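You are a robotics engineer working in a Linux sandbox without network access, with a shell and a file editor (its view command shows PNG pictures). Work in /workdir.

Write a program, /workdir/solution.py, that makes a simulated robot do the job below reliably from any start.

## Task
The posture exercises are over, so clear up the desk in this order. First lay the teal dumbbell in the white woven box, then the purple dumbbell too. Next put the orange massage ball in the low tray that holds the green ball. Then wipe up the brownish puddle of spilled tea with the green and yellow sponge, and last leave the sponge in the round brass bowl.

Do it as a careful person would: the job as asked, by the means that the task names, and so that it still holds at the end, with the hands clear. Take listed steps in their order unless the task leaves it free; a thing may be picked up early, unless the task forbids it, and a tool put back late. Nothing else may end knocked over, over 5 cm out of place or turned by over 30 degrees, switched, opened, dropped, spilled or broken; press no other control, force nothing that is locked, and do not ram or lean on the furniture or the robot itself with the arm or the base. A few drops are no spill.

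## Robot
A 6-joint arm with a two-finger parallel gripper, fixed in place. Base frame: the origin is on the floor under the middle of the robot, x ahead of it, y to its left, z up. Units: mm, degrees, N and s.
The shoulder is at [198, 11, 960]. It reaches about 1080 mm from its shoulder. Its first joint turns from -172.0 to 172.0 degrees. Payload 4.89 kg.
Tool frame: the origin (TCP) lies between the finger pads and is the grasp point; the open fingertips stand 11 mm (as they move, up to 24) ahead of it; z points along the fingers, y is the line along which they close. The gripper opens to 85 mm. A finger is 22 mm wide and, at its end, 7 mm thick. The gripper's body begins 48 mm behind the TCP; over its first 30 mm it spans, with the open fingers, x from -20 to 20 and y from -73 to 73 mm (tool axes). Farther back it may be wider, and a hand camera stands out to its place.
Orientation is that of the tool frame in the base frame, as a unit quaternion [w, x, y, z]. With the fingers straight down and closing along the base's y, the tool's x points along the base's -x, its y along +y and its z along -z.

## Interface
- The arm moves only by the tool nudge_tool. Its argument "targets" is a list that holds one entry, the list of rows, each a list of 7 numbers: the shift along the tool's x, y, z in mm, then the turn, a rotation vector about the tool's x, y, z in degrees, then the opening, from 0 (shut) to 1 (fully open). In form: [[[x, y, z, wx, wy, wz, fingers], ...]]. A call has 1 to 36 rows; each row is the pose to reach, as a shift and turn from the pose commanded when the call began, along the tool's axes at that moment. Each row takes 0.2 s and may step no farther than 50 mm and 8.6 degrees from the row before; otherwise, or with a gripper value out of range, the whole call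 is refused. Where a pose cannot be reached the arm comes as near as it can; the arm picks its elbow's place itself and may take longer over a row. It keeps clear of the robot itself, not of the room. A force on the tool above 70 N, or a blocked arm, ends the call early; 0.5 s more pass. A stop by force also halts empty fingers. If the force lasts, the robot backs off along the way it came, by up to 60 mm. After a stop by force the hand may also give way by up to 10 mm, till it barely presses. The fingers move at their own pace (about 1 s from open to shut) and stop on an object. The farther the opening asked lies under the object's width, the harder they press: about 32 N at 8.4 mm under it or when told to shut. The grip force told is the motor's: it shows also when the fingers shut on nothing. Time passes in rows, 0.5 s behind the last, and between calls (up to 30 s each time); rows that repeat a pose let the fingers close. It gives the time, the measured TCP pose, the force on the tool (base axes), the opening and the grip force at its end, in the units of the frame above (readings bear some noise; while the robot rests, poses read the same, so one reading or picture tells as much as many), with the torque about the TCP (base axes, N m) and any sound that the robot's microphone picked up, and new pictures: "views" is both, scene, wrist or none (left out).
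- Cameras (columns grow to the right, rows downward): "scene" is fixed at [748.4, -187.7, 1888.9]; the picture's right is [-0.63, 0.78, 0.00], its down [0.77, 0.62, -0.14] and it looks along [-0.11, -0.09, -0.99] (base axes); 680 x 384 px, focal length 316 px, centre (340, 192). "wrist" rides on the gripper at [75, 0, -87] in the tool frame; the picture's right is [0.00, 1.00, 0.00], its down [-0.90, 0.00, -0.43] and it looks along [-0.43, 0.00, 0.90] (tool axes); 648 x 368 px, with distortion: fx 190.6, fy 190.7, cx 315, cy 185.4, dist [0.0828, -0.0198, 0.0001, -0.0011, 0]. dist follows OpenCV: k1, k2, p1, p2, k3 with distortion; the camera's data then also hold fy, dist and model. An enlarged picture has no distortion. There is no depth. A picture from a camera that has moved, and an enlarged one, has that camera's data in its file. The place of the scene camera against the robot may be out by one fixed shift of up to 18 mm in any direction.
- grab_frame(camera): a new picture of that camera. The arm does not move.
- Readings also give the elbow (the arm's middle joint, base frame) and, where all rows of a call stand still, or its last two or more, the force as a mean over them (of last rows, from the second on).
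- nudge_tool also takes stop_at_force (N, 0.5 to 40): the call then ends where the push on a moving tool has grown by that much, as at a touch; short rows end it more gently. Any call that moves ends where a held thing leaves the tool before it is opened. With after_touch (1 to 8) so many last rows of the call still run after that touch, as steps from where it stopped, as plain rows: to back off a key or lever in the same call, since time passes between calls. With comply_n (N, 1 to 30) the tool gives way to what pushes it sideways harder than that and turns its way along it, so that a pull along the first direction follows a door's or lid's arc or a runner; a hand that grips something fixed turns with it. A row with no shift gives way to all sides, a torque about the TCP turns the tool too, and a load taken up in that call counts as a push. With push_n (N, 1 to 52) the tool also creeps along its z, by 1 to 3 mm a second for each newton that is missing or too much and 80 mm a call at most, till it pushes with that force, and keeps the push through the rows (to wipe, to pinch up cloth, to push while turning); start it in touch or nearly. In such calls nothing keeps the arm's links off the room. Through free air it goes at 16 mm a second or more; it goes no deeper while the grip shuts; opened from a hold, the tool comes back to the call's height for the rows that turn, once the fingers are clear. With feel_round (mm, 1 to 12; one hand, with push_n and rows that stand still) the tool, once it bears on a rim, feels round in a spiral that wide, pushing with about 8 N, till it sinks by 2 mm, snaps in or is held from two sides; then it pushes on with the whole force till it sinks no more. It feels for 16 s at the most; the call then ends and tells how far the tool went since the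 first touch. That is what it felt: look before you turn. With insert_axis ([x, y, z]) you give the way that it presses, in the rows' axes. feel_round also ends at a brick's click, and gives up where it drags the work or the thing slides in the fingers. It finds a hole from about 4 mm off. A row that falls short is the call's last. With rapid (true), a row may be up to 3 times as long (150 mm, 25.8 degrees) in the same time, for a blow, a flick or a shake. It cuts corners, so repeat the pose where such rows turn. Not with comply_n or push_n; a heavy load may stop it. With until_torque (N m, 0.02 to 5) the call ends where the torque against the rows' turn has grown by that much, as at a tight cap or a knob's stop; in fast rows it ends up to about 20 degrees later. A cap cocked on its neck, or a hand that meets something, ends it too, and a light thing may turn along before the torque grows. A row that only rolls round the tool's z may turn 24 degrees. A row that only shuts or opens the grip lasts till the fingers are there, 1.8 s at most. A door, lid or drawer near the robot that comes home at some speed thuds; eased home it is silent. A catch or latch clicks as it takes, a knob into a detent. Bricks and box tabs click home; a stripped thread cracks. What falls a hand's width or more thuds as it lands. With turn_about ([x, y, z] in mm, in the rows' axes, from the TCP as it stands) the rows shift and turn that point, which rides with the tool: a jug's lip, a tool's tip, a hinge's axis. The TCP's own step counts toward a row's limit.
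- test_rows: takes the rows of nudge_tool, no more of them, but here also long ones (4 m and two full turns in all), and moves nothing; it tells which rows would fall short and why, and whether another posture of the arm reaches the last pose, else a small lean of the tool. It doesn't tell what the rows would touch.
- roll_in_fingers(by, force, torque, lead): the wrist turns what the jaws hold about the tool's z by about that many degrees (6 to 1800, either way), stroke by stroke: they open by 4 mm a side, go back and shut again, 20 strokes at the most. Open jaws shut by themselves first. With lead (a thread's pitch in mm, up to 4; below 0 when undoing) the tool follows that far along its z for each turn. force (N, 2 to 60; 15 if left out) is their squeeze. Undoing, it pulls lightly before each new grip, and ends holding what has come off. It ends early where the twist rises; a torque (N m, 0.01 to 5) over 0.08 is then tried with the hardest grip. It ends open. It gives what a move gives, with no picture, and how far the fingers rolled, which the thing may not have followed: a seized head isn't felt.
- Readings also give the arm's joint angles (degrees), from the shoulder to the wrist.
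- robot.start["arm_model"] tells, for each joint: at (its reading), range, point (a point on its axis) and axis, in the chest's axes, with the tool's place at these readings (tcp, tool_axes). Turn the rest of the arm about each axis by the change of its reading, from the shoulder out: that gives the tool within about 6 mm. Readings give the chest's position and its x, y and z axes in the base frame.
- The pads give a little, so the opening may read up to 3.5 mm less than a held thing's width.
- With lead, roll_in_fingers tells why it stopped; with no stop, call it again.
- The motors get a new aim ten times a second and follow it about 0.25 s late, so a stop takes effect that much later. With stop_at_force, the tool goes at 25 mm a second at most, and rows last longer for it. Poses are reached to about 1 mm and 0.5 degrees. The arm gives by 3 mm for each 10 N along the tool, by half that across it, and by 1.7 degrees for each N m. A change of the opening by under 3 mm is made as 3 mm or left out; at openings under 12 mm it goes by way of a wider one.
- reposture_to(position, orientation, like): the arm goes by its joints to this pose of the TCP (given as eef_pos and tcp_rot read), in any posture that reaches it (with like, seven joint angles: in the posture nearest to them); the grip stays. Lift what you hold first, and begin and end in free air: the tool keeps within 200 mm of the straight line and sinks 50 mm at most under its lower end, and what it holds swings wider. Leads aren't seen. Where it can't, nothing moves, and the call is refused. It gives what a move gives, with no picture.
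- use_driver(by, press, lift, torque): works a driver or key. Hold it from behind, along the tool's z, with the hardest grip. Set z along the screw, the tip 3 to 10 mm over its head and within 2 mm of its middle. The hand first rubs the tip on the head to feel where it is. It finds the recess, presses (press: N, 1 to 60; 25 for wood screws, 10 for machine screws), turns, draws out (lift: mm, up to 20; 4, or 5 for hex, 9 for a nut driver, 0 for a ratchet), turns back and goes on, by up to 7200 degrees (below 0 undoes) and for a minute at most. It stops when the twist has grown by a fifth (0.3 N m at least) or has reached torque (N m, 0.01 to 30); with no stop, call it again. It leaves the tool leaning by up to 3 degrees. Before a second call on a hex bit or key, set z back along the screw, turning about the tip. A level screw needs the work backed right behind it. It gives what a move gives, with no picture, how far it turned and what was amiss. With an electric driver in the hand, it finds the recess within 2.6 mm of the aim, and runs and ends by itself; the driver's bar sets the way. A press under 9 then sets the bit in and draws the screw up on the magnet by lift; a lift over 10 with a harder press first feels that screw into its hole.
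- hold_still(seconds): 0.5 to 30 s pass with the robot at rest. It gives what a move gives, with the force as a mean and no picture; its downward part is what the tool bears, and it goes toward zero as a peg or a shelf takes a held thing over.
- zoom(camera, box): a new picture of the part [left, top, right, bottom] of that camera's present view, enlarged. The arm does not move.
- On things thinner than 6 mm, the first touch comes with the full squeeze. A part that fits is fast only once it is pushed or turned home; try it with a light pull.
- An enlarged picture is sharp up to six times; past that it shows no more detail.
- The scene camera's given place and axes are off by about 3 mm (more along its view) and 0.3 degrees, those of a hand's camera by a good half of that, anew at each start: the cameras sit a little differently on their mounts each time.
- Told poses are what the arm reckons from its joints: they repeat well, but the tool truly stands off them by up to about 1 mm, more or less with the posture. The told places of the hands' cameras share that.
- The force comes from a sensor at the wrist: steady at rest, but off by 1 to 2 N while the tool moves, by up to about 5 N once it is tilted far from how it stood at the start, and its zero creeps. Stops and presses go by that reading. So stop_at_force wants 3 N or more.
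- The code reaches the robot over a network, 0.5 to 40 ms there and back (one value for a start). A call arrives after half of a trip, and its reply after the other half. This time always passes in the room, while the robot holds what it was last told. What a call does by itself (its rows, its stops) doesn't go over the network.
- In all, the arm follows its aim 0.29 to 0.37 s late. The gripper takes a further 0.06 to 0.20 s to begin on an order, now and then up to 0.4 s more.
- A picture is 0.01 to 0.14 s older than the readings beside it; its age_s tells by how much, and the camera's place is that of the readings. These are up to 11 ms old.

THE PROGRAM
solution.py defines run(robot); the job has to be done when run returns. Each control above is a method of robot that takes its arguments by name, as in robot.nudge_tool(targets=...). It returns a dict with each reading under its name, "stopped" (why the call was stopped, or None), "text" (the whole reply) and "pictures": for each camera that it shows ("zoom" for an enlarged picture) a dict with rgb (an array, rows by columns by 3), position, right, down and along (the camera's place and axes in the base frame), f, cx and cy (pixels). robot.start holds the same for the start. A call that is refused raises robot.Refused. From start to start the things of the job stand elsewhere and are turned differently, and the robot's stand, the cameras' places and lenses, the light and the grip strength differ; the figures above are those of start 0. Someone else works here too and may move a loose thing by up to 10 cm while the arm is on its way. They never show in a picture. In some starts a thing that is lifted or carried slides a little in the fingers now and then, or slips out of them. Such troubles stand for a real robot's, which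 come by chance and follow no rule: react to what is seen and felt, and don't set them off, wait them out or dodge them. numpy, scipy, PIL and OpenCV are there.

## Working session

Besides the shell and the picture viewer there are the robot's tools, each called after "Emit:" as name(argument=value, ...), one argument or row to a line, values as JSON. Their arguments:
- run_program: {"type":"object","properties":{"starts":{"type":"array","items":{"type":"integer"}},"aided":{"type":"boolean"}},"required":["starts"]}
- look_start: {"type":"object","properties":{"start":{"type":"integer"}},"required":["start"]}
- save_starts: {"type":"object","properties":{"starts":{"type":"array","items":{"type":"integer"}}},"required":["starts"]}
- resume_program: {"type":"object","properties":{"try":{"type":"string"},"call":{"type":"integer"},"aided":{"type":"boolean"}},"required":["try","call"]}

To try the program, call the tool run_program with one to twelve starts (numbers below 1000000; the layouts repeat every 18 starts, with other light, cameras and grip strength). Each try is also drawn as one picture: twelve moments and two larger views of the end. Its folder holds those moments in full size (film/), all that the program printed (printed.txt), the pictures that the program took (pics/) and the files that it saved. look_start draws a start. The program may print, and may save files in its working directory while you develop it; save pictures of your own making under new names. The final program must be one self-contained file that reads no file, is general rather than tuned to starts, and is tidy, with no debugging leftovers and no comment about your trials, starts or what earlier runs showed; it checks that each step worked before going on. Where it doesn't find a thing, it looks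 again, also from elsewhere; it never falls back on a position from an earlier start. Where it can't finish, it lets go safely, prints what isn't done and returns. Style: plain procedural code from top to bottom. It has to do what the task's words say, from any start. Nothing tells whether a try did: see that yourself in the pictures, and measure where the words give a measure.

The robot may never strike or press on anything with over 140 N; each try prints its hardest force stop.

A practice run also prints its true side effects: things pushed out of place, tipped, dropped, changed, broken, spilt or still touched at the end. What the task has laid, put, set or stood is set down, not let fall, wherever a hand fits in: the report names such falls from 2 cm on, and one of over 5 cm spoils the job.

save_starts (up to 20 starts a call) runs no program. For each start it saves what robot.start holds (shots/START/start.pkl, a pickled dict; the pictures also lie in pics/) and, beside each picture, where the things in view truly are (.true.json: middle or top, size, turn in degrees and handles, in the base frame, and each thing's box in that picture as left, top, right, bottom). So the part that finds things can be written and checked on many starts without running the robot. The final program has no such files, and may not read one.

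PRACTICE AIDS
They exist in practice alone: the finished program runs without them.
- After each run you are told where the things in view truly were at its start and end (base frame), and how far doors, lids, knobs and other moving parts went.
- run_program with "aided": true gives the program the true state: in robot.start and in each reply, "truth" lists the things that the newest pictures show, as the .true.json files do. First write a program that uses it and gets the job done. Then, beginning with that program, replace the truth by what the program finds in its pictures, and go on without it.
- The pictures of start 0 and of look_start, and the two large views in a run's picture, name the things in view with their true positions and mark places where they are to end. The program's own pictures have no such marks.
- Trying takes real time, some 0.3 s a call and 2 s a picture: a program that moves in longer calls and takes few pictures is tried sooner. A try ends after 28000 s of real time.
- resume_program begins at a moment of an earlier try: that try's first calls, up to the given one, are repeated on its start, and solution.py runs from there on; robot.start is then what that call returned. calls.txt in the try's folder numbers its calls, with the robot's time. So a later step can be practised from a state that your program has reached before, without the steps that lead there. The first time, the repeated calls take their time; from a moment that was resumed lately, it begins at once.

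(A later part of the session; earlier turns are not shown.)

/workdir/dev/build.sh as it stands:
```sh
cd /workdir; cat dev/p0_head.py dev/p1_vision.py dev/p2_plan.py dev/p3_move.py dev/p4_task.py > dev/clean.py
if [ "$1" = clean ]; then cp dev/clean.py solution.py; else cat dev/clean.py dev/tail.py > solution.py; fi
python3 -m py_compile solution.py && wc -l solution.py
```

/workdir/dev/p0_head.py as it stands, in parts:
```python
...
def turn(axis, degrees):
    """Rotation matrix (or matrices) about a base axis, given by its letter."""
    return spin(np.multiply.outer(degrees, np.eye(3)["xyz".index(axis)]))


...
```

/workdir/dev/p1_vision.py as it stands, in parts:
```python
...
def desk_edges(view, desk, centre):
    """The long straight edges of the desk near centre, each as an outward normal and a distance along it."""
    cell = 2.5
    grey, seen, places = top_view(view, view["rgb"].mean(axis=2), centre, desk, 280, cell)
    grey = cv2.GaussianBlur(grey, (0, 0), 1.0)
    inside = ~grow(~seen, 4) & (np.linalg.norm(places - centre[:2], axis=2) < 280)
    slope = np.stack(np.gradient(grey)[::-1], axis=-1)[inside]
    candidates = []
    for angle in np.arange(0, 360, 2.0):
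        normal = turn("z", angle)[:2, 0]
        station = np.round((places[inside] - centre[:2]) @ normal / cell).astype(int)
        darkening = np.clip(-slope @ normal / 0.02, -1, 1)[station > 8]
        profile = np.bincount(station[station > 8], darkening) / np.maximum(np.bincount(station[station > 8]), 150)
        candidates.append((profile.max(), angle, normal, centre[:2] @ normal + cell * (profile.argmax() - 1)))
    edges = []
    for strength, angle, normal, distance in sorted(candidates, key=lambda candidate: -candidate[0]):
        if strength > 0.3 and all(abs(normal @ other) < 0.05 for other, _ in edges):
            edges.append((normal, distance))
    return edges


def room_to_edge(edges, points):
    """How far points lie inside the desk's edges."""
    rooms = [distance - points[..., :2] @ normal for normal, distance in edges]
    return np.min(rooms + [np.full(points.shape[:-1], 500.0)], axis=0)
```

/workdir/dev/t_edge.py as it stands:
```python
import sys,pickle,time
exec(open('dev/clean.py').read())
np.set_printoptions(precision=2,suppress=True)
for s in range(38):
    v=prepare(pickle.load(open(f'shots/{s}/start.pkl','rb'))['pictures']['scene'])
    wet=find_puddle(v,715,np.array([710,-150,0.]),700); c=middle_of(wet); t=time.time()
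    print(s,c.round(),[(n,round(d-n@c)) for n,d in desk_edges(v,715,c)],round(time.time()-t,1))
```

```bash
cd /workdir; python3 - <<'E'
s=open('dev/p1_vision.py').read()
i=s.index('    candidates = []\n    for angle in np.arange(0, 360, 2.0)'); j=s.index('def room_to_edge')
s=s[:i]+'''    candidates = []
    for normal in turn("z", np.arange(0, 360, 2))[:, :2, 0]:
        station = np.round((places[inside] - centre[:2]) @ normal / cell).astype(int)
        darkening = np.tanh(-slope @ normal / 0.05)
        length = np.bincount(station[station > 8], darkening[station > 8]) * cell
        candidates.append((length.max(), normal, centre[:2] @ normal + cell * length.argmax()))
    edges = []
    for length, normal, distance in sorted(candidates, key=lambda candidate: -candidate[0]):
        if length > 80 and all(normal @ other < 0.05 and abs(np.sin(2 * np.arccos(np.clip(normal @ other, -1, 1)))) < 0.08
                               for other, _ in edges):
            edges.append((normal, distance)); LEN.append(round(length))
    return edges


'''+s[j:]
open('dev/p1_vision.py','w').write(s)
E
sh dev/build.sh; sed -i 's/c=middle_of(wet);/c=middle_of(wet); LEN=[];/; s/round(time.time()-t,1))/LEN)/' dev/t_edge.py; python3 dev/t_edge.py | sed 's/array//g'
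```

```text
1435 solution.py
0 [671.  41.] [(([-1.,  0.]), 120), (([0., 1.]), 152), (([-0., -1.]), 110), (([1.  , 0.03]), 128)] [423, 351, 146, 104]
1 [696.  34.] [(([-1.,  0.]), 115), (([0., 1.]), 155), (([-0.03, -1.  ]), 92), (([ 1.  , -0.03]), 220)] [419, 342, 107, 96]
2 [649.  94.] [(([-1.,  0.]), 120), (([0., 1.]), 152), (([1., 0.]), 98), (([-0.03, -1.  ]), 125)] [398, 346, 156, 129]
3 [656.  95.] [(([-0.99,  0.14]), 88), (([0.14, 0.99]), 22), (([ 0.98, -0.17]), 60), (([-0.14, -0.99]), 162)] [241, 136, 101, 88]
4 [659. 138.] [(([-1.,  0.]), 110), (([-0.03,  1.  ]), 152), (([1., 0.]), 165), (([ 0.03, -1.  ]), 118)] [334, 320, 134, 110]
5 [596.  92.] [(([-1.,  0.]), 112), (([0., 1.]), 158), (([1., 0.]), 185), (([-0.03, -1.  ]), 220)] [385, 231, 112, 99]
6 [605.  85.] [(([-1.,  0.]), 112), (([-0.03,  1.  ]), 155), (([1.  , 0.03]), 135), (([ 0.03, -1.  ]), 270)] [399, 275, 122, 88]
7 [636.  89.] [(([-1.,  0.]), 108), (([0., 1.]), 158), (([1., 0.]), 205), (([ 0.03, -1.  ]), 92)] [404, 342, 203, 122]
8 [664.  96.] [(([-1.,  0.]), 120), (([0., 1.]), 155), (([ 1.  , -0.03]), 210)] [412, 347, 85]
9 [658.  86.] [(([-1.,  0.]), 112), (([0., 1.]), 155), (([-0.03, -1.  ]), 88), (([ 1.  , -0.03]), 158)] [345, 268, 117, 111]
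10 [654.  48.] [(([0., 1.]), 155), (([-1.,  0.]), 120), (([-0.03, -1.  ]), 102), (([1., 0.]), 125)] [340, 339, 132, 113]
11 [654.  99.] [(([-1.  ,  0.03]), 118), (([0., 1.]), 152), (([-0., -1.]), 252), (([ 1.  , -0.03]), 112)] [360, 240, 106, 89]
12 [706.  96.] [(([-1.,  0.]), 118), (([0., 1.]), 155), (([-0.03, -1.  ]), 120), (([ 1.  , -0.03]), 208)] [358, 342, 111, 94]
13 [674.  44.] [(([-1.  ,  0.03]), 120), (([0., 1.]), 155), (([-0., -1.]), 110), (([1., 0.]), 178)] [422, 316, 133, 121]
14 [719.  82.] [(([-1.,  0.]), 112), (([0., 1.]), 155), (([1.  , 0.03]), 82), (([-0., -1.]), 250)] [422, 213, 123, 85]
15 [661. 149.] [(([0., 1.]), 152), (([-1.,  0.]), 120), (([-0.03, -1.  ]), 142)] [319, 299, 140]
16 [596.  90.] [(([0., 1.]), 155), (([-1.,  0.]), 110), (([ 1.  , -0.03]), 185), (([-0.03, -1.  ]), 78)] [332, 303, 122, 112]
17 [719.  94.] [(([0.03, 1.  ]), 158), (([-1.  ,  0.03]), 110), (([-0.03, -1.  ]), 152), (([ 1.  , -0.03]), 152)] [310, 306, 172, 139]
18 [654.  31.] [(([-1.,  0.]), 118), (([0., 1.]), 155), (([ 0.03, -1.  ]), 108), (([1., 0.]), 60)] [411, 344, 141, 80]
19 [714.  39.] [(([-1.,  0.]), 115), (([0., 1.]), 158), (([1.  , 0.03]), 212), (([ 0.03, -1.  ]), 90)] [339, 326, 109, 103]
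20 [665.  92.] [(([-1.,  0.]), 120), (([0., 1.]), 152), (([-0., -1.]), 125), (([ 1.  , -0.03]), 100)] [352, 309, 132, 129]
21 [640.  95.] [(([-1.,  0.]), 108), (([0., 1.]), 155), (([ 1.  , -0.03]), 88), (([-0., -1.]), 165)] [416, 214, 136, 101]
22 [651. 140.] [(([-1.,  0.]), 112), (([0., 1.]), 157), (([-0., -1.]), 120), (([1.  , 0.03]), 160)] [323, 258, 107, 102]
23 [606. 102.] [(([-1.,  0.]), 112), (([0., 1.]), 155), (([1.  , 0.03]), 210)] [401, 315, 160]
24 [595.  99.] [(([-1.,  0.]), 108), (([0., 1.]), 152), (([1.  , 0.03]), 122), (([-0., -1.]), 250)] [428, 234, 114, 95]
25 [645.  96.] [(([-1.,  0.]), 108), (([0., 1.]), 155), (([1., 0.]), 208), (([ 0.03, -1.  ]), 80)] [386, 283, 205, 146]
26 [662. 110.] [(([-1.,  0.]), 120), (([0., 1.]), 152), (([1.  , 0.03]), 200)] [404, 344, 82]
27 [660. 105.] [(([-1.,  0.]), 112), (([0., 1.]), 155), (([-0.03, -1.  ]), 90), (([1., 0.]), 165)] [365, 291, 119, 100]
28 [669.  51.] [(([0., 1.]), 155), (([-1.,  0.]), 118), (([ 0.03, -1.  ]), 92), (([1.  , 0.03]), 128)] [313, 283, 119, 116]
29 [666. 101.] [(([-1.,  0.]), 120), (([0., 1.]), 152), (([ 1.  , -0.03]), 92), (([-0.03, -1.  ]), 100)] [399, 218, 147, 124]
30 [715.  91.] [(([0., 1.]), 155), (([-1.,  0.]), 118), (([-0.03, -1.  ]), 128), (([1., 0.]), 198)] [354, 299, 98, 90]
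31 [656.  39.] [(([-1.,  0.]), 120), (([0., 1.]), 152), (([-0.03, -1.  ]), 115), (([1., 0.]), 158)] [381, 257, 156, 86]
32 [698.  98.] [(([-1.,  0.]), 112), (([0., 1.]), 155), (([1.  , 0.03]), 68), (([ 0.03, -1.  ]), 90)] [407, 187, 145, 86]
33 [664. 138.] [(([-1.,  0.]), 120), (([0., 1.]), 152), (([-0., -1.]), 255)] [400, 342, 116]
34 [591.  90.] [(([0., 1.]), 155), (([-1.,  0.]), 110), (([1., 0.]), 168), (([ 0.03, -1.  ]), 218)] [325, 315, 163, 113]
35 [721.  94.] [(([-1.,  0.]), 120), (([0., 1.]), 155), (([-0., -1.]), 158), (([1., 0.]), 155)] [406, 351, 163, 103]
36 [660.  50.] [(([0., 1.]), 155), (([-1.,  0.]), 118), (([ 0.03, -1.  ]), 108), (([1.  , 0.03]), 130)] [344, 338, 137, 82]
37 [710.  40.] [(([-1.,  0.]), 110), (([0., 1.]), 155), (([1., 0.]), 220), (([-0.03, -1.  ]), 92)] [386, 335, 110, 103]
```

```bash
cd /workdir && wc -l dev/p*.py dev/tail.py && cat dev/p0_head.py dev/p1_vision.py
```

```text
  125 dev/p0_head.py
  319 dev/p1_vision.py
  293 dev/p2_plan.py
  128 dev/p3_move.py
  501 dev/p4_task.py
   69 dev/tail.py
 1435 total
"""Clear the desk: both dumbbells into the box, the ball into the tray, wipe up the tea, the sponge into the bowl.

The scene camera finds the things roughly and the hand camera measures them just before each grasp and
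each set-down. Lengths are in mm and angles in degrees. A pose is a pair (position, rotation matrix).
"""
import itertools

import cv2
import numpy as np
from scipy.optimize import least_squares, minimize
from scipy.spatial.transform import Rotation

UP = np.array([0.0, 0.0, 1.0])
TOOL_DOWN = np.diag([-1.0, 1.0, -1.0])
USUAL_DESK_HEIGHT = 715.0
CLUTTER_HEIGHT = 60.0       # low things of no concern to the job reach this high over the desk
FULL_GAP = 85.0
APPROACH = 130.0            # the hand measures a thing from this far before the grasp
RELEASE_BACK_OFF = 28.0
SPONGE_SQUEEZE = 37.0       # the opening at which the sponge is held
SPONGE_SAG = 6.0            # how far the pinched sponge is pushed out of the fingers
WIPING_FORCE = 6.0
LANE_WIDTH = 60.0
HOPELESS = 150.0            # a plan that costs more would run into something

# Loose things: size along their own x, y and z, colours (hue from, hue to, least saturation), the width that
# the fingers grip, and how far the middle lies above what the thing rests on.
LOOSE = {
    "teal dumbbell": dict(shape="dumbbell", size=(187, 74, 65), colours=[(158, 194, 0.22)], width=29, rest=32.5),
    "purple dumbbell": dict(shape="dumbbell", size=(168, 58, 52), colours=[(252, 296, 0.19), (236, 253, 0.3)],
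                            width=29, rest=26),
    "orange ball": dict(shape="ball", size=(63, 63, 63), colours=[(6, 29, 0.42)], width=61, rest=31.5),
    "green ball": dict(shape="ball", size=(63, 63, 63), colours=[(90, 145, 0.22)], width=61, rest=31.5),
    "sponge": dict(shape="sponge", size=(90, 60, 32), colours=[(90, 150, 0.22), (43, 91, 0.3)], width=60, rest=16),
}
HANDLE_LENGTH = 100.0

# Containers: half length, half width and corner radius of the rim's middle line, the wall's thickness, and
# the heights over the desk of the rim and of the level on which a thing comes to rest.
CONTAINERS = {
    "box": dict(half=(145, 115), corner=24, wall=10, rim=135, floor=8.5, least_match=0.5),
    "tray": dict(half=(87.3, 52.3), corner=7, wall=5.5, rim=29, floor=6, least_match=0.5),
    "bowl": dict(half=(81, 81), corner=81, wall=2, rim=65, floor=16, least_match=0.45),
}
CHANCE_MATCH = 0.25         # a line that is no rim may look this much like one


# ---------------------------------------------------------------- geometry

def turn(axis, degrees):
    """Rotation matrix (or matrices) about a base axis, given by its letter."""
    return spin(np.multiply.outer(degrees, np.eye(3)["xyz".index(axis)]))


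def spin(vector):
    """Rotation matrix (or matrices) of a rotation vector."""
    return Rotation.from_rotvec(vector, degrees=True).as_matrix()


def spin_of(matrix):
    return Rotation.from_matrix(matrix).as_rotvec(degrees=True)


def unit(vector):
    return vector / np.maximum(np.linalg.norm(vector, axis=-1, keepdims=True), 1e-9)


def heading(matrix):
    """Direction of a frame's x axis, seen from above."""
    return np.degrees(np.arctan2(matrix[..., 1, 0], matrix[..., 0, 0]))


def ring(x, radius, corners):
    angles = np.arange(corners) * 2 * np.pi / corners
    return np.column_stack([np.full(corners, float(x)), radius * np.cos(angles), radius * np.sin(angles)])


def rounded_rectangle(half, corner, spacing):
    """Evenly spaced points on the outline of a rectangle with round corners."""
    angles = np.radians(np.concatenate([np.linspace(90 * k, 90 * k + 90, 16) for k in range(4)]))
    centres = np.repeat([[1, 1], [-1, 1], [-1, -1], [1, -1]], 16, axis=0) * (np.array(half) - corner)
    line = centres + corner * np.column_stack([np.cos(angles), np.sin(angles)])
    line = np.vstack([line, line[:1]])
    run = np.concatenate([[0], np.cumsum(np.linalg.norm(np.diff(line, axis=0), axis=1))])
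    stations = np.linspace(0, run[-1], int(run[-1] / spacing), endpoint=False)
    return np.column_stack([np.interp(stations, run, line[:, k]) for k in range(2)])


def convex_parts(name):
    """A loose thing as a list of convex parts, each given by points in the thing's own frame."""
    length, width, height = LOOSE[name]["size"]
    shape = LOOSE[name]["shape"]
    if shape == "dumbbell":
        radius = (width / 2 + height / 3 ** 0.5) / 2
        inner, outer = HANDLE_LENGTH / 2, length / 2
        head = np.vstack([ring(inner, radius - 3, 6), ring(inner + 3, radius, 6),
                          ring(outer - 3, radius, 6), ring(outer, radius - 3, 6)])
        handle = np.vstack([ring(x, LOOSE[name]["width"] / 2, 16) for x in (-inner - 10, inner + 10)])
        return [head, -head, handle]
    if shape == "ball":
        return [np.vstack([ring(length / 2 * np.sin(a), length / 2 * np.cos(a), 24)
                           for a in np.radians(np.arange(-84, 85, 12))])]
    edge = rounded_rectangle((length / 2, width / 2), 6, 4)
    return [np.vstack([np.column_stack([edge, np.full(len(edge), z)]) for z in (-height / 2, height / 2)])]


def fingertip_reach(gap):
    """How far the fingertips stand ahead of the TCP at this opening."""
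    return np.sqrt(57.0 ** 2 - (gap / 2 - 6) ** 2) - 32.7


def hand_parts(gap):
    """The hand as groups of spheres (x, y, z, radius) in the tool frame: both fingers first, then the rest."""
    tip, pad = fingertip_reach(gap), gap / 2
    finger = [(x, pad + 3.5, tip - 3.5, 3.5) for x in (-7.5, 0, 7.5)]
    finger += [(x, pad + 6.3, tip - back, 6.5) for x in (-5, 5) for back in (13, 24, 35)]
    knuckle, root = np.array([pad + 24.5, tip - 49]), np.array([62, -58 - 0.32 * gap])
    link = [(x, *(knuckle + (root - knuckle) * k / 4), 7) for x in (-8, 8) for k in range(5)]
    link += [(x, y, z, 8) for x in (-12, 12) for y, z in ((pad + 8, tip - 45), (13, -75))]
    finger, link, mirror = np.array(finger), np.array(link), np.array([1, -1, 1, 1])
    palm = np.array([(0, y, z, 20) for y in (-21, 0, 21) for z in (-66, -86)], float)
    rear = np.array([(0, 0, -125, 40), (0, 0, -155, 40), (0, 0, -190, 42), (0, 0, -242, 62),
                     (-38, 0, -96, 21), (80, 0, -99, 22), (55, 0, -113, 10)], float)
    return [finger, finger * mirror, link, link * mirror, palm, rear]


# ---------------------------------------------------------------- pictures

def project(view, points):
    offset = points - view["position"]
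    depth = np.maximum(offset @ view["along"], 2.0)
    return np.stack([view["cx"] + view["f"] * (offset @ view["right"]) / depth,
                     view["cy"] + view["f"] * (offset @ view["down"]) / depth], axis=-1)


def back_project(view, pixels, height):
    """Where the rays through these pixels meet the level plane at this height."""
    rays = (view["along"] + np.outer((pixels[:, 0] - view["cx"]) / view["f"], view["right"])
            + np.outer((pixels[:, 1] - view["cy"]) / view["f"], view["down"]))
    return view["position"] + rays * ((height - view["position"][2]) / np.minimum(rays[:, 2], -0.05))[:, None]


def outlines(view, parts, pose):
    """The outline in the picture of each convex part."""
    projected = [project(view, pose[0] + part @ pose[1].T) for part in parts]
    return [pixels[cv2.convexHull(pixels.astype(np.float32), returnPoints=False)[:, 0]] for pixels in projected]


def silhouette(view, parts, pose, margin=0):
    mask = np.zeros(view["seen"].shape, np.uint8)
    for outline in outlines(view, parts, pose):
        cv2.fillConvexPoly(mask, np.round(np.clip(outline, -3000, 3000) * 8).astype(np.int32), 1, shift=3)
    return grow(mask, margin)


def grow(mask, pixels):
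    kernel = cv2.getStructuringElement(cv2.MORPH_ELLIPSE, (2 * pixels + 1, 2 * pixels + 1))
    return cv2.dilate(mask.astype(np.uint8), kernel) > 0


def prepare(picture):
    """A view: the picture without distortion, in colours measured against the pale desk."""
    view = {key: np.array(picture[key], float) for key in ("position", "right", "down", "along")}
    view.update(f=picture["f"], cx=picture["cx"] - 0.5, cy=picture["cy"] - 0.5)
    rgb = picture["rgb"].astype(np.float32) / 255
    seen = np.ones(rgb.shape[:2], np.float32)
    if picture.get("dist") is not None:
        lens = np.array([[view["f"], 0, view["cx"]], [0, picture.get("fy", view["f"]), view["cy"]], [0, 0, 1]])
        plain = np.array([[view["f"], 0, view["cx"]], [0, view["f"], view["cy"]], [0, 0, 1]])
        rgb, seen = (cv2.undistort(layer, lens, np.array(picture["dist"], float), None, plain) for layer in (rgb, seen))
    rgb = cv2.GaussianBlur(rgb, (0, 0), 0.7)
    brightest = rgb.max(axis=2)
    pale = (rgb.min(axis=2) > 0.75 * brightest) & (brightest >= np.percentile(brightest, 65))
    white = np.median(rgb[pale], axis=0) if pale.any() else np.ones(3, np.float32)
    view["rgb"] = rgb / np.maximum(white, 0.05)
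    view["hsv"] = cv2.cvtColor(view["rgb"], cv2.COLOR_RGB2HSV)
    view["seen"] = ~grow(np.pad(seen < 0.99, 1, constant_values=True), 2)[1:-1, 1:-1]
    return view


def hide_hand(view, tool, gap):
    """Mark the pixels that the hand covers as unseen."""
    steps = np.vstack([np.eye(3), -np.eye(3)])
    parts = [(group[:, None, :3] + group[:, None, 3:] * steps).reshape(-1, 3) for group in hand_parts(gap)[:-1]]
    hand = silhouette(view, parts, tool, 5)
    black = (view["hsv"][..., 1] < 0.2) & (view["hsv"][..., 2] < 0.4)
    view["seen"] = view["seen"] & ~hand & ~grow(black & grow(hand, 20), 2)


def hue_mask(hsv, low, high, saturation, value=0.07):
    return (hsv[..., 0] > low) & (hsv[..., 0] < high) & (hsv[..., 1] > saturation) & (hsv[..., 2] > value)


def colour_mask(view, name):
    mask = np.any([hue_mask(view["hsv"], *colour) for colour in LOOSE[name]["colours"]], axis=0)
    return cv2.morphologyEx(mask.astype(np.uint8), cv2.MORPH_OPEN, np.ones((3, 3), np.uint8)) > 0


def top_view(view, layer, centre, height, half, cell):
    """A layer of the view as seen from straight above on a level plane; also what is seen, and the cells' places."""
    ticks = np.arange(-half, half + cell, cell)
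    places = np.stack(np.meshgrid(centre[0] + ticks, centre[1] + ticks), axis=-1)
    pixels = project(view, np.dstack([places, np.full(places.shape[:2], height)])).astype(np.float32)
    pixels_per_cell = cell * view["f"] / max(view["position"][2] - height, 50)
    if pixels_per_cell > 1.5:
        layer = cv2.GaussianBlur(layer, (0, 0), 0.35 * pixels_per_cell)
    seen = cv2.remap(view["seen"].astype(np.float32), pixels, None, cv2.INTER_LINEAR) > 0.99
    return cv2.remap(layer, pixels, None, cv2.INTER_LINEAR), seen, places


# ---------------------------------------------------------------- finding loose things

def fit_outline(view, parts, mask, pose, slack, axes=None):
    """Shift and turn a pose till the thing's outline lies on the mask's edge.

    slack tells how far it may be expected to go along and about each of the axes (its own if none are given);
    0 holds it.
    """
    axes = pose[1] if axes is None else axes
    edge = mask & grow(~mask, 1) & ~grow(~view["seen"], 1)
    pixels = np.argwhere(edge)[:, ::-1].astype(float)
    pixels = pixels[::max(1, len(pixels) // 250)]
    if len(pixels) < 12:
        return pose
    slack = np.array(slack, float)
    free = slack > 0
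    pixel_size = max((pose[0] - view["position"]) @ view["along"], 50) / view["f"]

    def moved(values):
        change = np.zeros(6)
        change[free] = values
        return pose[0] + axes @ change[:3], spin(axes @ change[3:]) @ pose[1]

    def misfit(values, tolerance):
        distance = np.full(len(pixels), np.inf)
        for outline in outlines(view, parts, moved(values)):
            sides = np.roll(outline, -1, axis=0) - outline
            normals = unit(np.column_stack([sides[:, 1], -sides[:, 0]]))
            distance = np.minimum(distance, (pixels @ normals.T - (outline * normals).sum(axis=1)).max(axis=1))
        error = (distance + 0.5) / tolerance
        # An edge inside the outline may be that of something in front, so it pulls less than one outside.
        cost = np.where(error > 0, 2 * (np.sqrt(1 + error ** 2) - 1), np.log1p(error ** 2))
        return np.concatenate([np.sign(error) * np.sqrt(cost), values / slack[free]])

    values = np.zeros(free.sum())
    for tolerance in (max(2.5, 6 / pixel_size), max(1.0, 1 / pixel_size)):
        values = least_squares(misfit, values, args=(tolerance,), max_nfev=25, xtol=1e-3, ftol=1e-4).x
    return moved(values)


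def agreement(view, parts, mask, pose):
    """How well a pose's silhouette and the mask agree (0 to 1), and the share of the silhouette that is seen."""
    shape = silhouette(view, parts, pose)
    whole = sum(cv2.contourArea(outline.astype(np.float32)) for outline in outlines(view, parts, pose))
    union = ((shape | mask) & view["seen"]).sum()
    return (shape & mask & view["seen"]).sum() / max(union, 1), (shape & view["seen"]).sum() / max(whole, 1)


def find_loose(view, name, level, near=None, radius=np.inf):
    """The best match for a loose thing that rests on about this level: its pose and quality, or None."""
    spec, parts = LOOSE[name], convex_parts(name)
    height = level + spec["rest"]
    footprint = spec["size"][0] * spec["size"][1]
    count, labels, stats, middles = cv2.connectedComponentsWithStats(
        (colour_mask(view, name) & view["seen"]).astype(np.uint8))
    places = back_project(view, middles, height)
    pixel_size = ((places - view["position"]) @ view["along"]) / view["f"]
    areas = stats[:, cv2.CC_STAT_AREA] * pixel_size ** 2
    best = None
    for label in np.argsort(-areas):
        if label == 0 or not 0.15 * footprint < areas[label] < 6 * footprint:
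            continue
        if near is not None and np.linalg.norm(places[label, :2] - near[:2]) > radius:
            continue
        members = [label]
        if spec["shape"] == "dumbbell":
            members = [k for k in range(1, count) if areas[k] > 0.03 * footprint
                       and np.linalg.norm(places[k] - places[label]) < spec["size"][0]]
        mask = np.isin(labels, members)
        points = back_project(view, np.argwhere(mask)[:, ::-1], height)
        axis = np.linalg.eigh(np.cov(points[:, :2].T))[1][:, -1]
        yaw = np.degrees(np.arctan2(axis[1], axis[0]))
        for extra in (0, 60, 120) if name == "sponge" else (0,):
            slack = (50, 50, 0, 0, 0, 0 if spec["shape"] == "ball" else 40)
            pose = fit_outline(view, parts, mask, (points.mean(axis=0), turn("z", yaw + extra)), slack)
            quality, share = agreement(view, parts, mask, pose)
            if share > 0.4 and (best is None or quality > best["quality"]):
                best = dict(pose=pose, quality=quality, share=share, mask=mask)
    return best


def find_aslant(view, name, level, flat):
    """A match for a dumbbell that lies on or leans against something, if that fits clearly better than flat."""
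    parts, best, to_beat = convex_parts(name), flat, flat["quality"] + 0.04
    for pitch in (0, -30, 30):
        guess = (flat["pose"][0] + abs(pitch) * UP, flat["pose"][1] @ turn("y", pitch))
        position, rotation = fit_outline(view, parts, flat["mask"], guess, (40, 40, 40, 15, 25, 25))
        quality, share = agreement(view, parts, flat["mask"], (position, rotation))
        lowest = (position + np.vstack(parts) @ rotation.T)[:, 2].min()
        if quality > to_beat and lowest > level - 10 and position[2] > flat["pose"][0][2] + 6:
            unrolled = turn("z", heading(rotation)) @ turn("y", -np.degrees(np.arcsin(rotation[2, 0])))
            best, to_beat = dict(flat, pose=(position, unrolled), quality=quality, share=share), quality
    return best


# ---------------------------------------------------------------- finding containers

def blur_seen(layer, seen, sigma):
    weight = seen.astype(np.float32)
    return cv2.GaussianBlur(layer * weight, (0, 0), sigma) / np.maximum(cv2.GaussianBlur(weight, (0, 0), sigma), 1e-3)


def rim_evidence(name, rgb, seen, cell):
    """Maps that tell a container's rim, each with how far outside the rim's middle line it is to be read."""
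    wall = CONTAINERS[name]["wall"]
    grey = rgb.mean(axis=2)
    if name == "bowl":
        warmth = (rgb[..., 0] - rgb[..., 2]) / np.maximum(rgb[..., 0], 0.05)
        brass = np.clip((warmth - 0.1) / 0.06, -1, 1)
        brass[hue_mask(cv2.cvtColor(rgb, cv2.COLOR_RGB2HSV), 60, 360, 0.1) | (warmth > 0.55)] = -1
        shade = np.clip((0.72 - grey) / 0.2, -1, 1)
        return [(0.15 * brass, -3), (0.15 * brass, -9), (0.15 * brass, -20), (0.15 * shade, -3), (0.1 * shade, -8),
                (-0.15 * shade, 4), (-0.15 * brass, 4)]
    around = blur_seen(grey, seen, wall / cell)
    ridge = np.clip((blur_seen(grey, seen, 0.2 * wall / cell) - around) / (0.1 * np.maximum(around, 0.1)), -1, 1)
    coloured = cv2.cvtColor(rgb, cv2.COLOR_RGB2HSV)[..., 1] > 0.2
    return [(0.65 * np.where(coloured, -1, ridge), 0), (-0.35 * ridge, -wall)]


def find_container(view, name, desk, centre, radius, last_yaw=None, holding=None):
    """The best match for a container's rim within radius of centre: its pose, quality and the share seen.

    With last_yaw it was last seen at centre, and is taken to stand there unless another place fits clearly
    better. holding is a point that must lie inside it.
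    """
    spec = CONTAINERS[name]
    cell = 1.5 if name == "tray" else 2.5
    span = int(np.hypot(*spec["half"]) / cell) + 8
    rim_height = desk + spec["rim"] - 0.3 * spec["wall"]
    rgb, seen, places = top_view(view, view["rgb"], centre, rim_height, radius + (span + 8) * cell, cell)
    layers = []
    for evidence, offset in rim_evidence(name, rgb, seen, cell):
        line = rounded_rectangle(np.add(spec["half"], offset), max(spec["corner"] + offset, 1), 3)
        layers.append((((evidence - (0 if layers else CHANCE_MATCH)) * seen).astype(np.float32), line))

    def likeness(middle, yaw):
        if last_yaw is None:
            return 0
        turned = 0 if name == "bowl" else (yaw - last_yaw + 90) % 180 - 90
        return 0.08 * np.exp(-(((middle - centre[:2]) / 14) ** 2).sum(axis=-1) - (turned / 4) ** 2)

    middles = places[span:-span, span:-span]
    allowed = np.linalg.norm(middles - centre[:2], axis=2) <= radius
    best = (-np.inf, None)
    for yaw in (0,) if name == "bowl" else np.arange(0, 180, 3.0) + (last_yaw or 0):
        axes = turn("z", yaw)[:2, :2]
        score = likeness(middles, yaw)
        for evidence, line in layers:
            template = np.zeros((2 * span + 1, 2 * span + 1), np.float32)
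            np.add.at(template, tuple(np.round(line @ axes.T / cell + span).astype(int).T[::-1]), 1 / len(line))
            score = score + cv2.matchTemplate(evidence, template, cv2.TM_CCORR)
        fits = allowed
        if holding is not None:
            fits = fits & (np.abs((holding[:2] - middles) @ axes) < np.subtract(spec["half"], 18)).all(axis=2)
        score = np.where(fits, score, -np.inf)
        cell_index = np.unravel_index(score.argmax(), score.shape)
        if score[cell_index] > best[0]:
            best = (score[cell_index], np.append(middles[cell_index], yaw))
    if best[1] is None:
        return None

    def mean_along(layer, line, guess):
        cells = ((guess[:2] + line @ turn("z", guess[2])[:2, :2].T - places[0, 0]) / cell).astype(np.float32)
        return float(cv2.remap(layer, cells[None], None, cv2.INTER_LINEAR).mean())

    def match(guess):
        return sum(mean_along(*layer, guess) for layer in layers)

    fit = minimize(lambda guess: -match(guess) - likeness(guess[:2], guess[2]), best[1], method="Nelder-Mead",
                   options=dict(initial_simplex=best[1] + np.vstack([np.zeros(3), 1.5 * np.eye(3)]), xatol=0.1)).x
    share = mean_along(seen.astype(np.float32), layers[0][1], fit)
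    return dict(pose=(np.append(fit[:2], desk), turn("z", fit[2])),
                quality=CHANCE_MATCH + match(fit) / max(share, 0.3), share=share)


# ---------------------------------------------------------------- finding the tea

def bare_desk(hsv):
    return (hsv[..., 1] < 0.13) & (hsv[..., 2] > 0.55)


def tan_patches(view, desk, centre, half, cell):
    """Each tan patch on the desk's plane: its cells' places, and how unlike tea it looks (0 is just like tea)."""
    rgb, seen, places = top_view(view, view["rgb"], centre, desk, half, cell)
    hsv = cv2.cvtColor(rgb, cv2.COLOR_RGB2HSV)
    count, labels, stats, _ = cv2.connectedComponentsWithStats((hue_mask(hsv, 25, 60, 0.13, 0.45) & seen).astype(np.uint8))
    pale, patches = bare_desk(hsv), []
    for label in range(1, count):
        if not 6 < stats[label, cv2.CC_STAT_AREA] * cell ** 2 < 40000:
            continue
        patch = labels == label
        core = ~grow(~patch, round(5 / cell))
        hue, saturation, value = hsv[core if core.any() else patch].T
        surround = grow(patch, round(15 / cell)) & ~grow(patch, round(5 / cell)) & seen
        pale_share = pale[surround].sum() / max(surround.sum(), 1)
        signs = [(np.median(hue) - 42) / 5, (np.median(saturation) - 0.27) / 0.07, value.std() / 0.05,
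                 (1 - pale_share) / 0.15, max(0.7 - core.sum() / patch.sum(), 0) / 0.15]
        patches.append(dict(points=places[patch], area=patch.sum() * cell ** 2, pale_share=pale_share,
                            oddness=np.linalg.norm(signs)))
    return patches


def find_puddle(view, desk, centre, half):
    """The places that the puddle covers, or None."""
    patches = [patch for patch in tan_patches(view, desk, centre, half, 2.5)
               if patch["area"] > 800 and patch["oddness"] < 2.8]
    return min(patches, key=lambda patch: patch["oddness"])["points"] if patches else None


def desk_edges(view, desk, centre):
    """The long straight edges of the desk near centre, each as an outward normal and a distance along it."""
    cell = 2.5
    grey, seen, places = top_view(view, view["rgb"].mean(axis=2), centre, desk, 280, cell)
    grey = cv2.GaussianBlur(grey, (0, 0), 1.0)
    inside = ~grow(~seen, 4) & (np.linalg.norm(places - centre[:2], axis=2) < 280)
    slope = np.stack(np.gradient(grey)[::-1], axis=-1)[inside]
    candidates = []
    for normal in turn("z", np.arange(0, 360, 2))[:, :2, 0]:
        station = np.round((places[inside] - centre[:2]) @ normal / cell).astype(int)
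        darkening = np.tanh(-slope @ normal / 0.05)
        length = np.bincount(station[station > 8], darkening[station > 8]) * cell
        candidates.append((length.max(), normal, centre[:2] @ normal + cell * length.argmax()))
    edges = []
    for length, normal, distance in sorted(candidates, key=lambda candidate: -candidate[0]):
        if length > 80 and all(normal @ other < 0.05 and abs(np.sin(2 * np.arccos(np.clip(normal @ other, -1, 1)))) < 0.08
                               for other, _ in edges):
            edges.append((normal, distance)); LEN.append(round(length))
    return edges


def room_to_edge(edges, points):
    """How far points lie inside the desk's edges."""
    rooms = [distance - points[..., :2] @ normal for normal, distance in edges]
    return np.min(rooms + [np.full(points.shape[:-1], 500.0)], axis=0)
```

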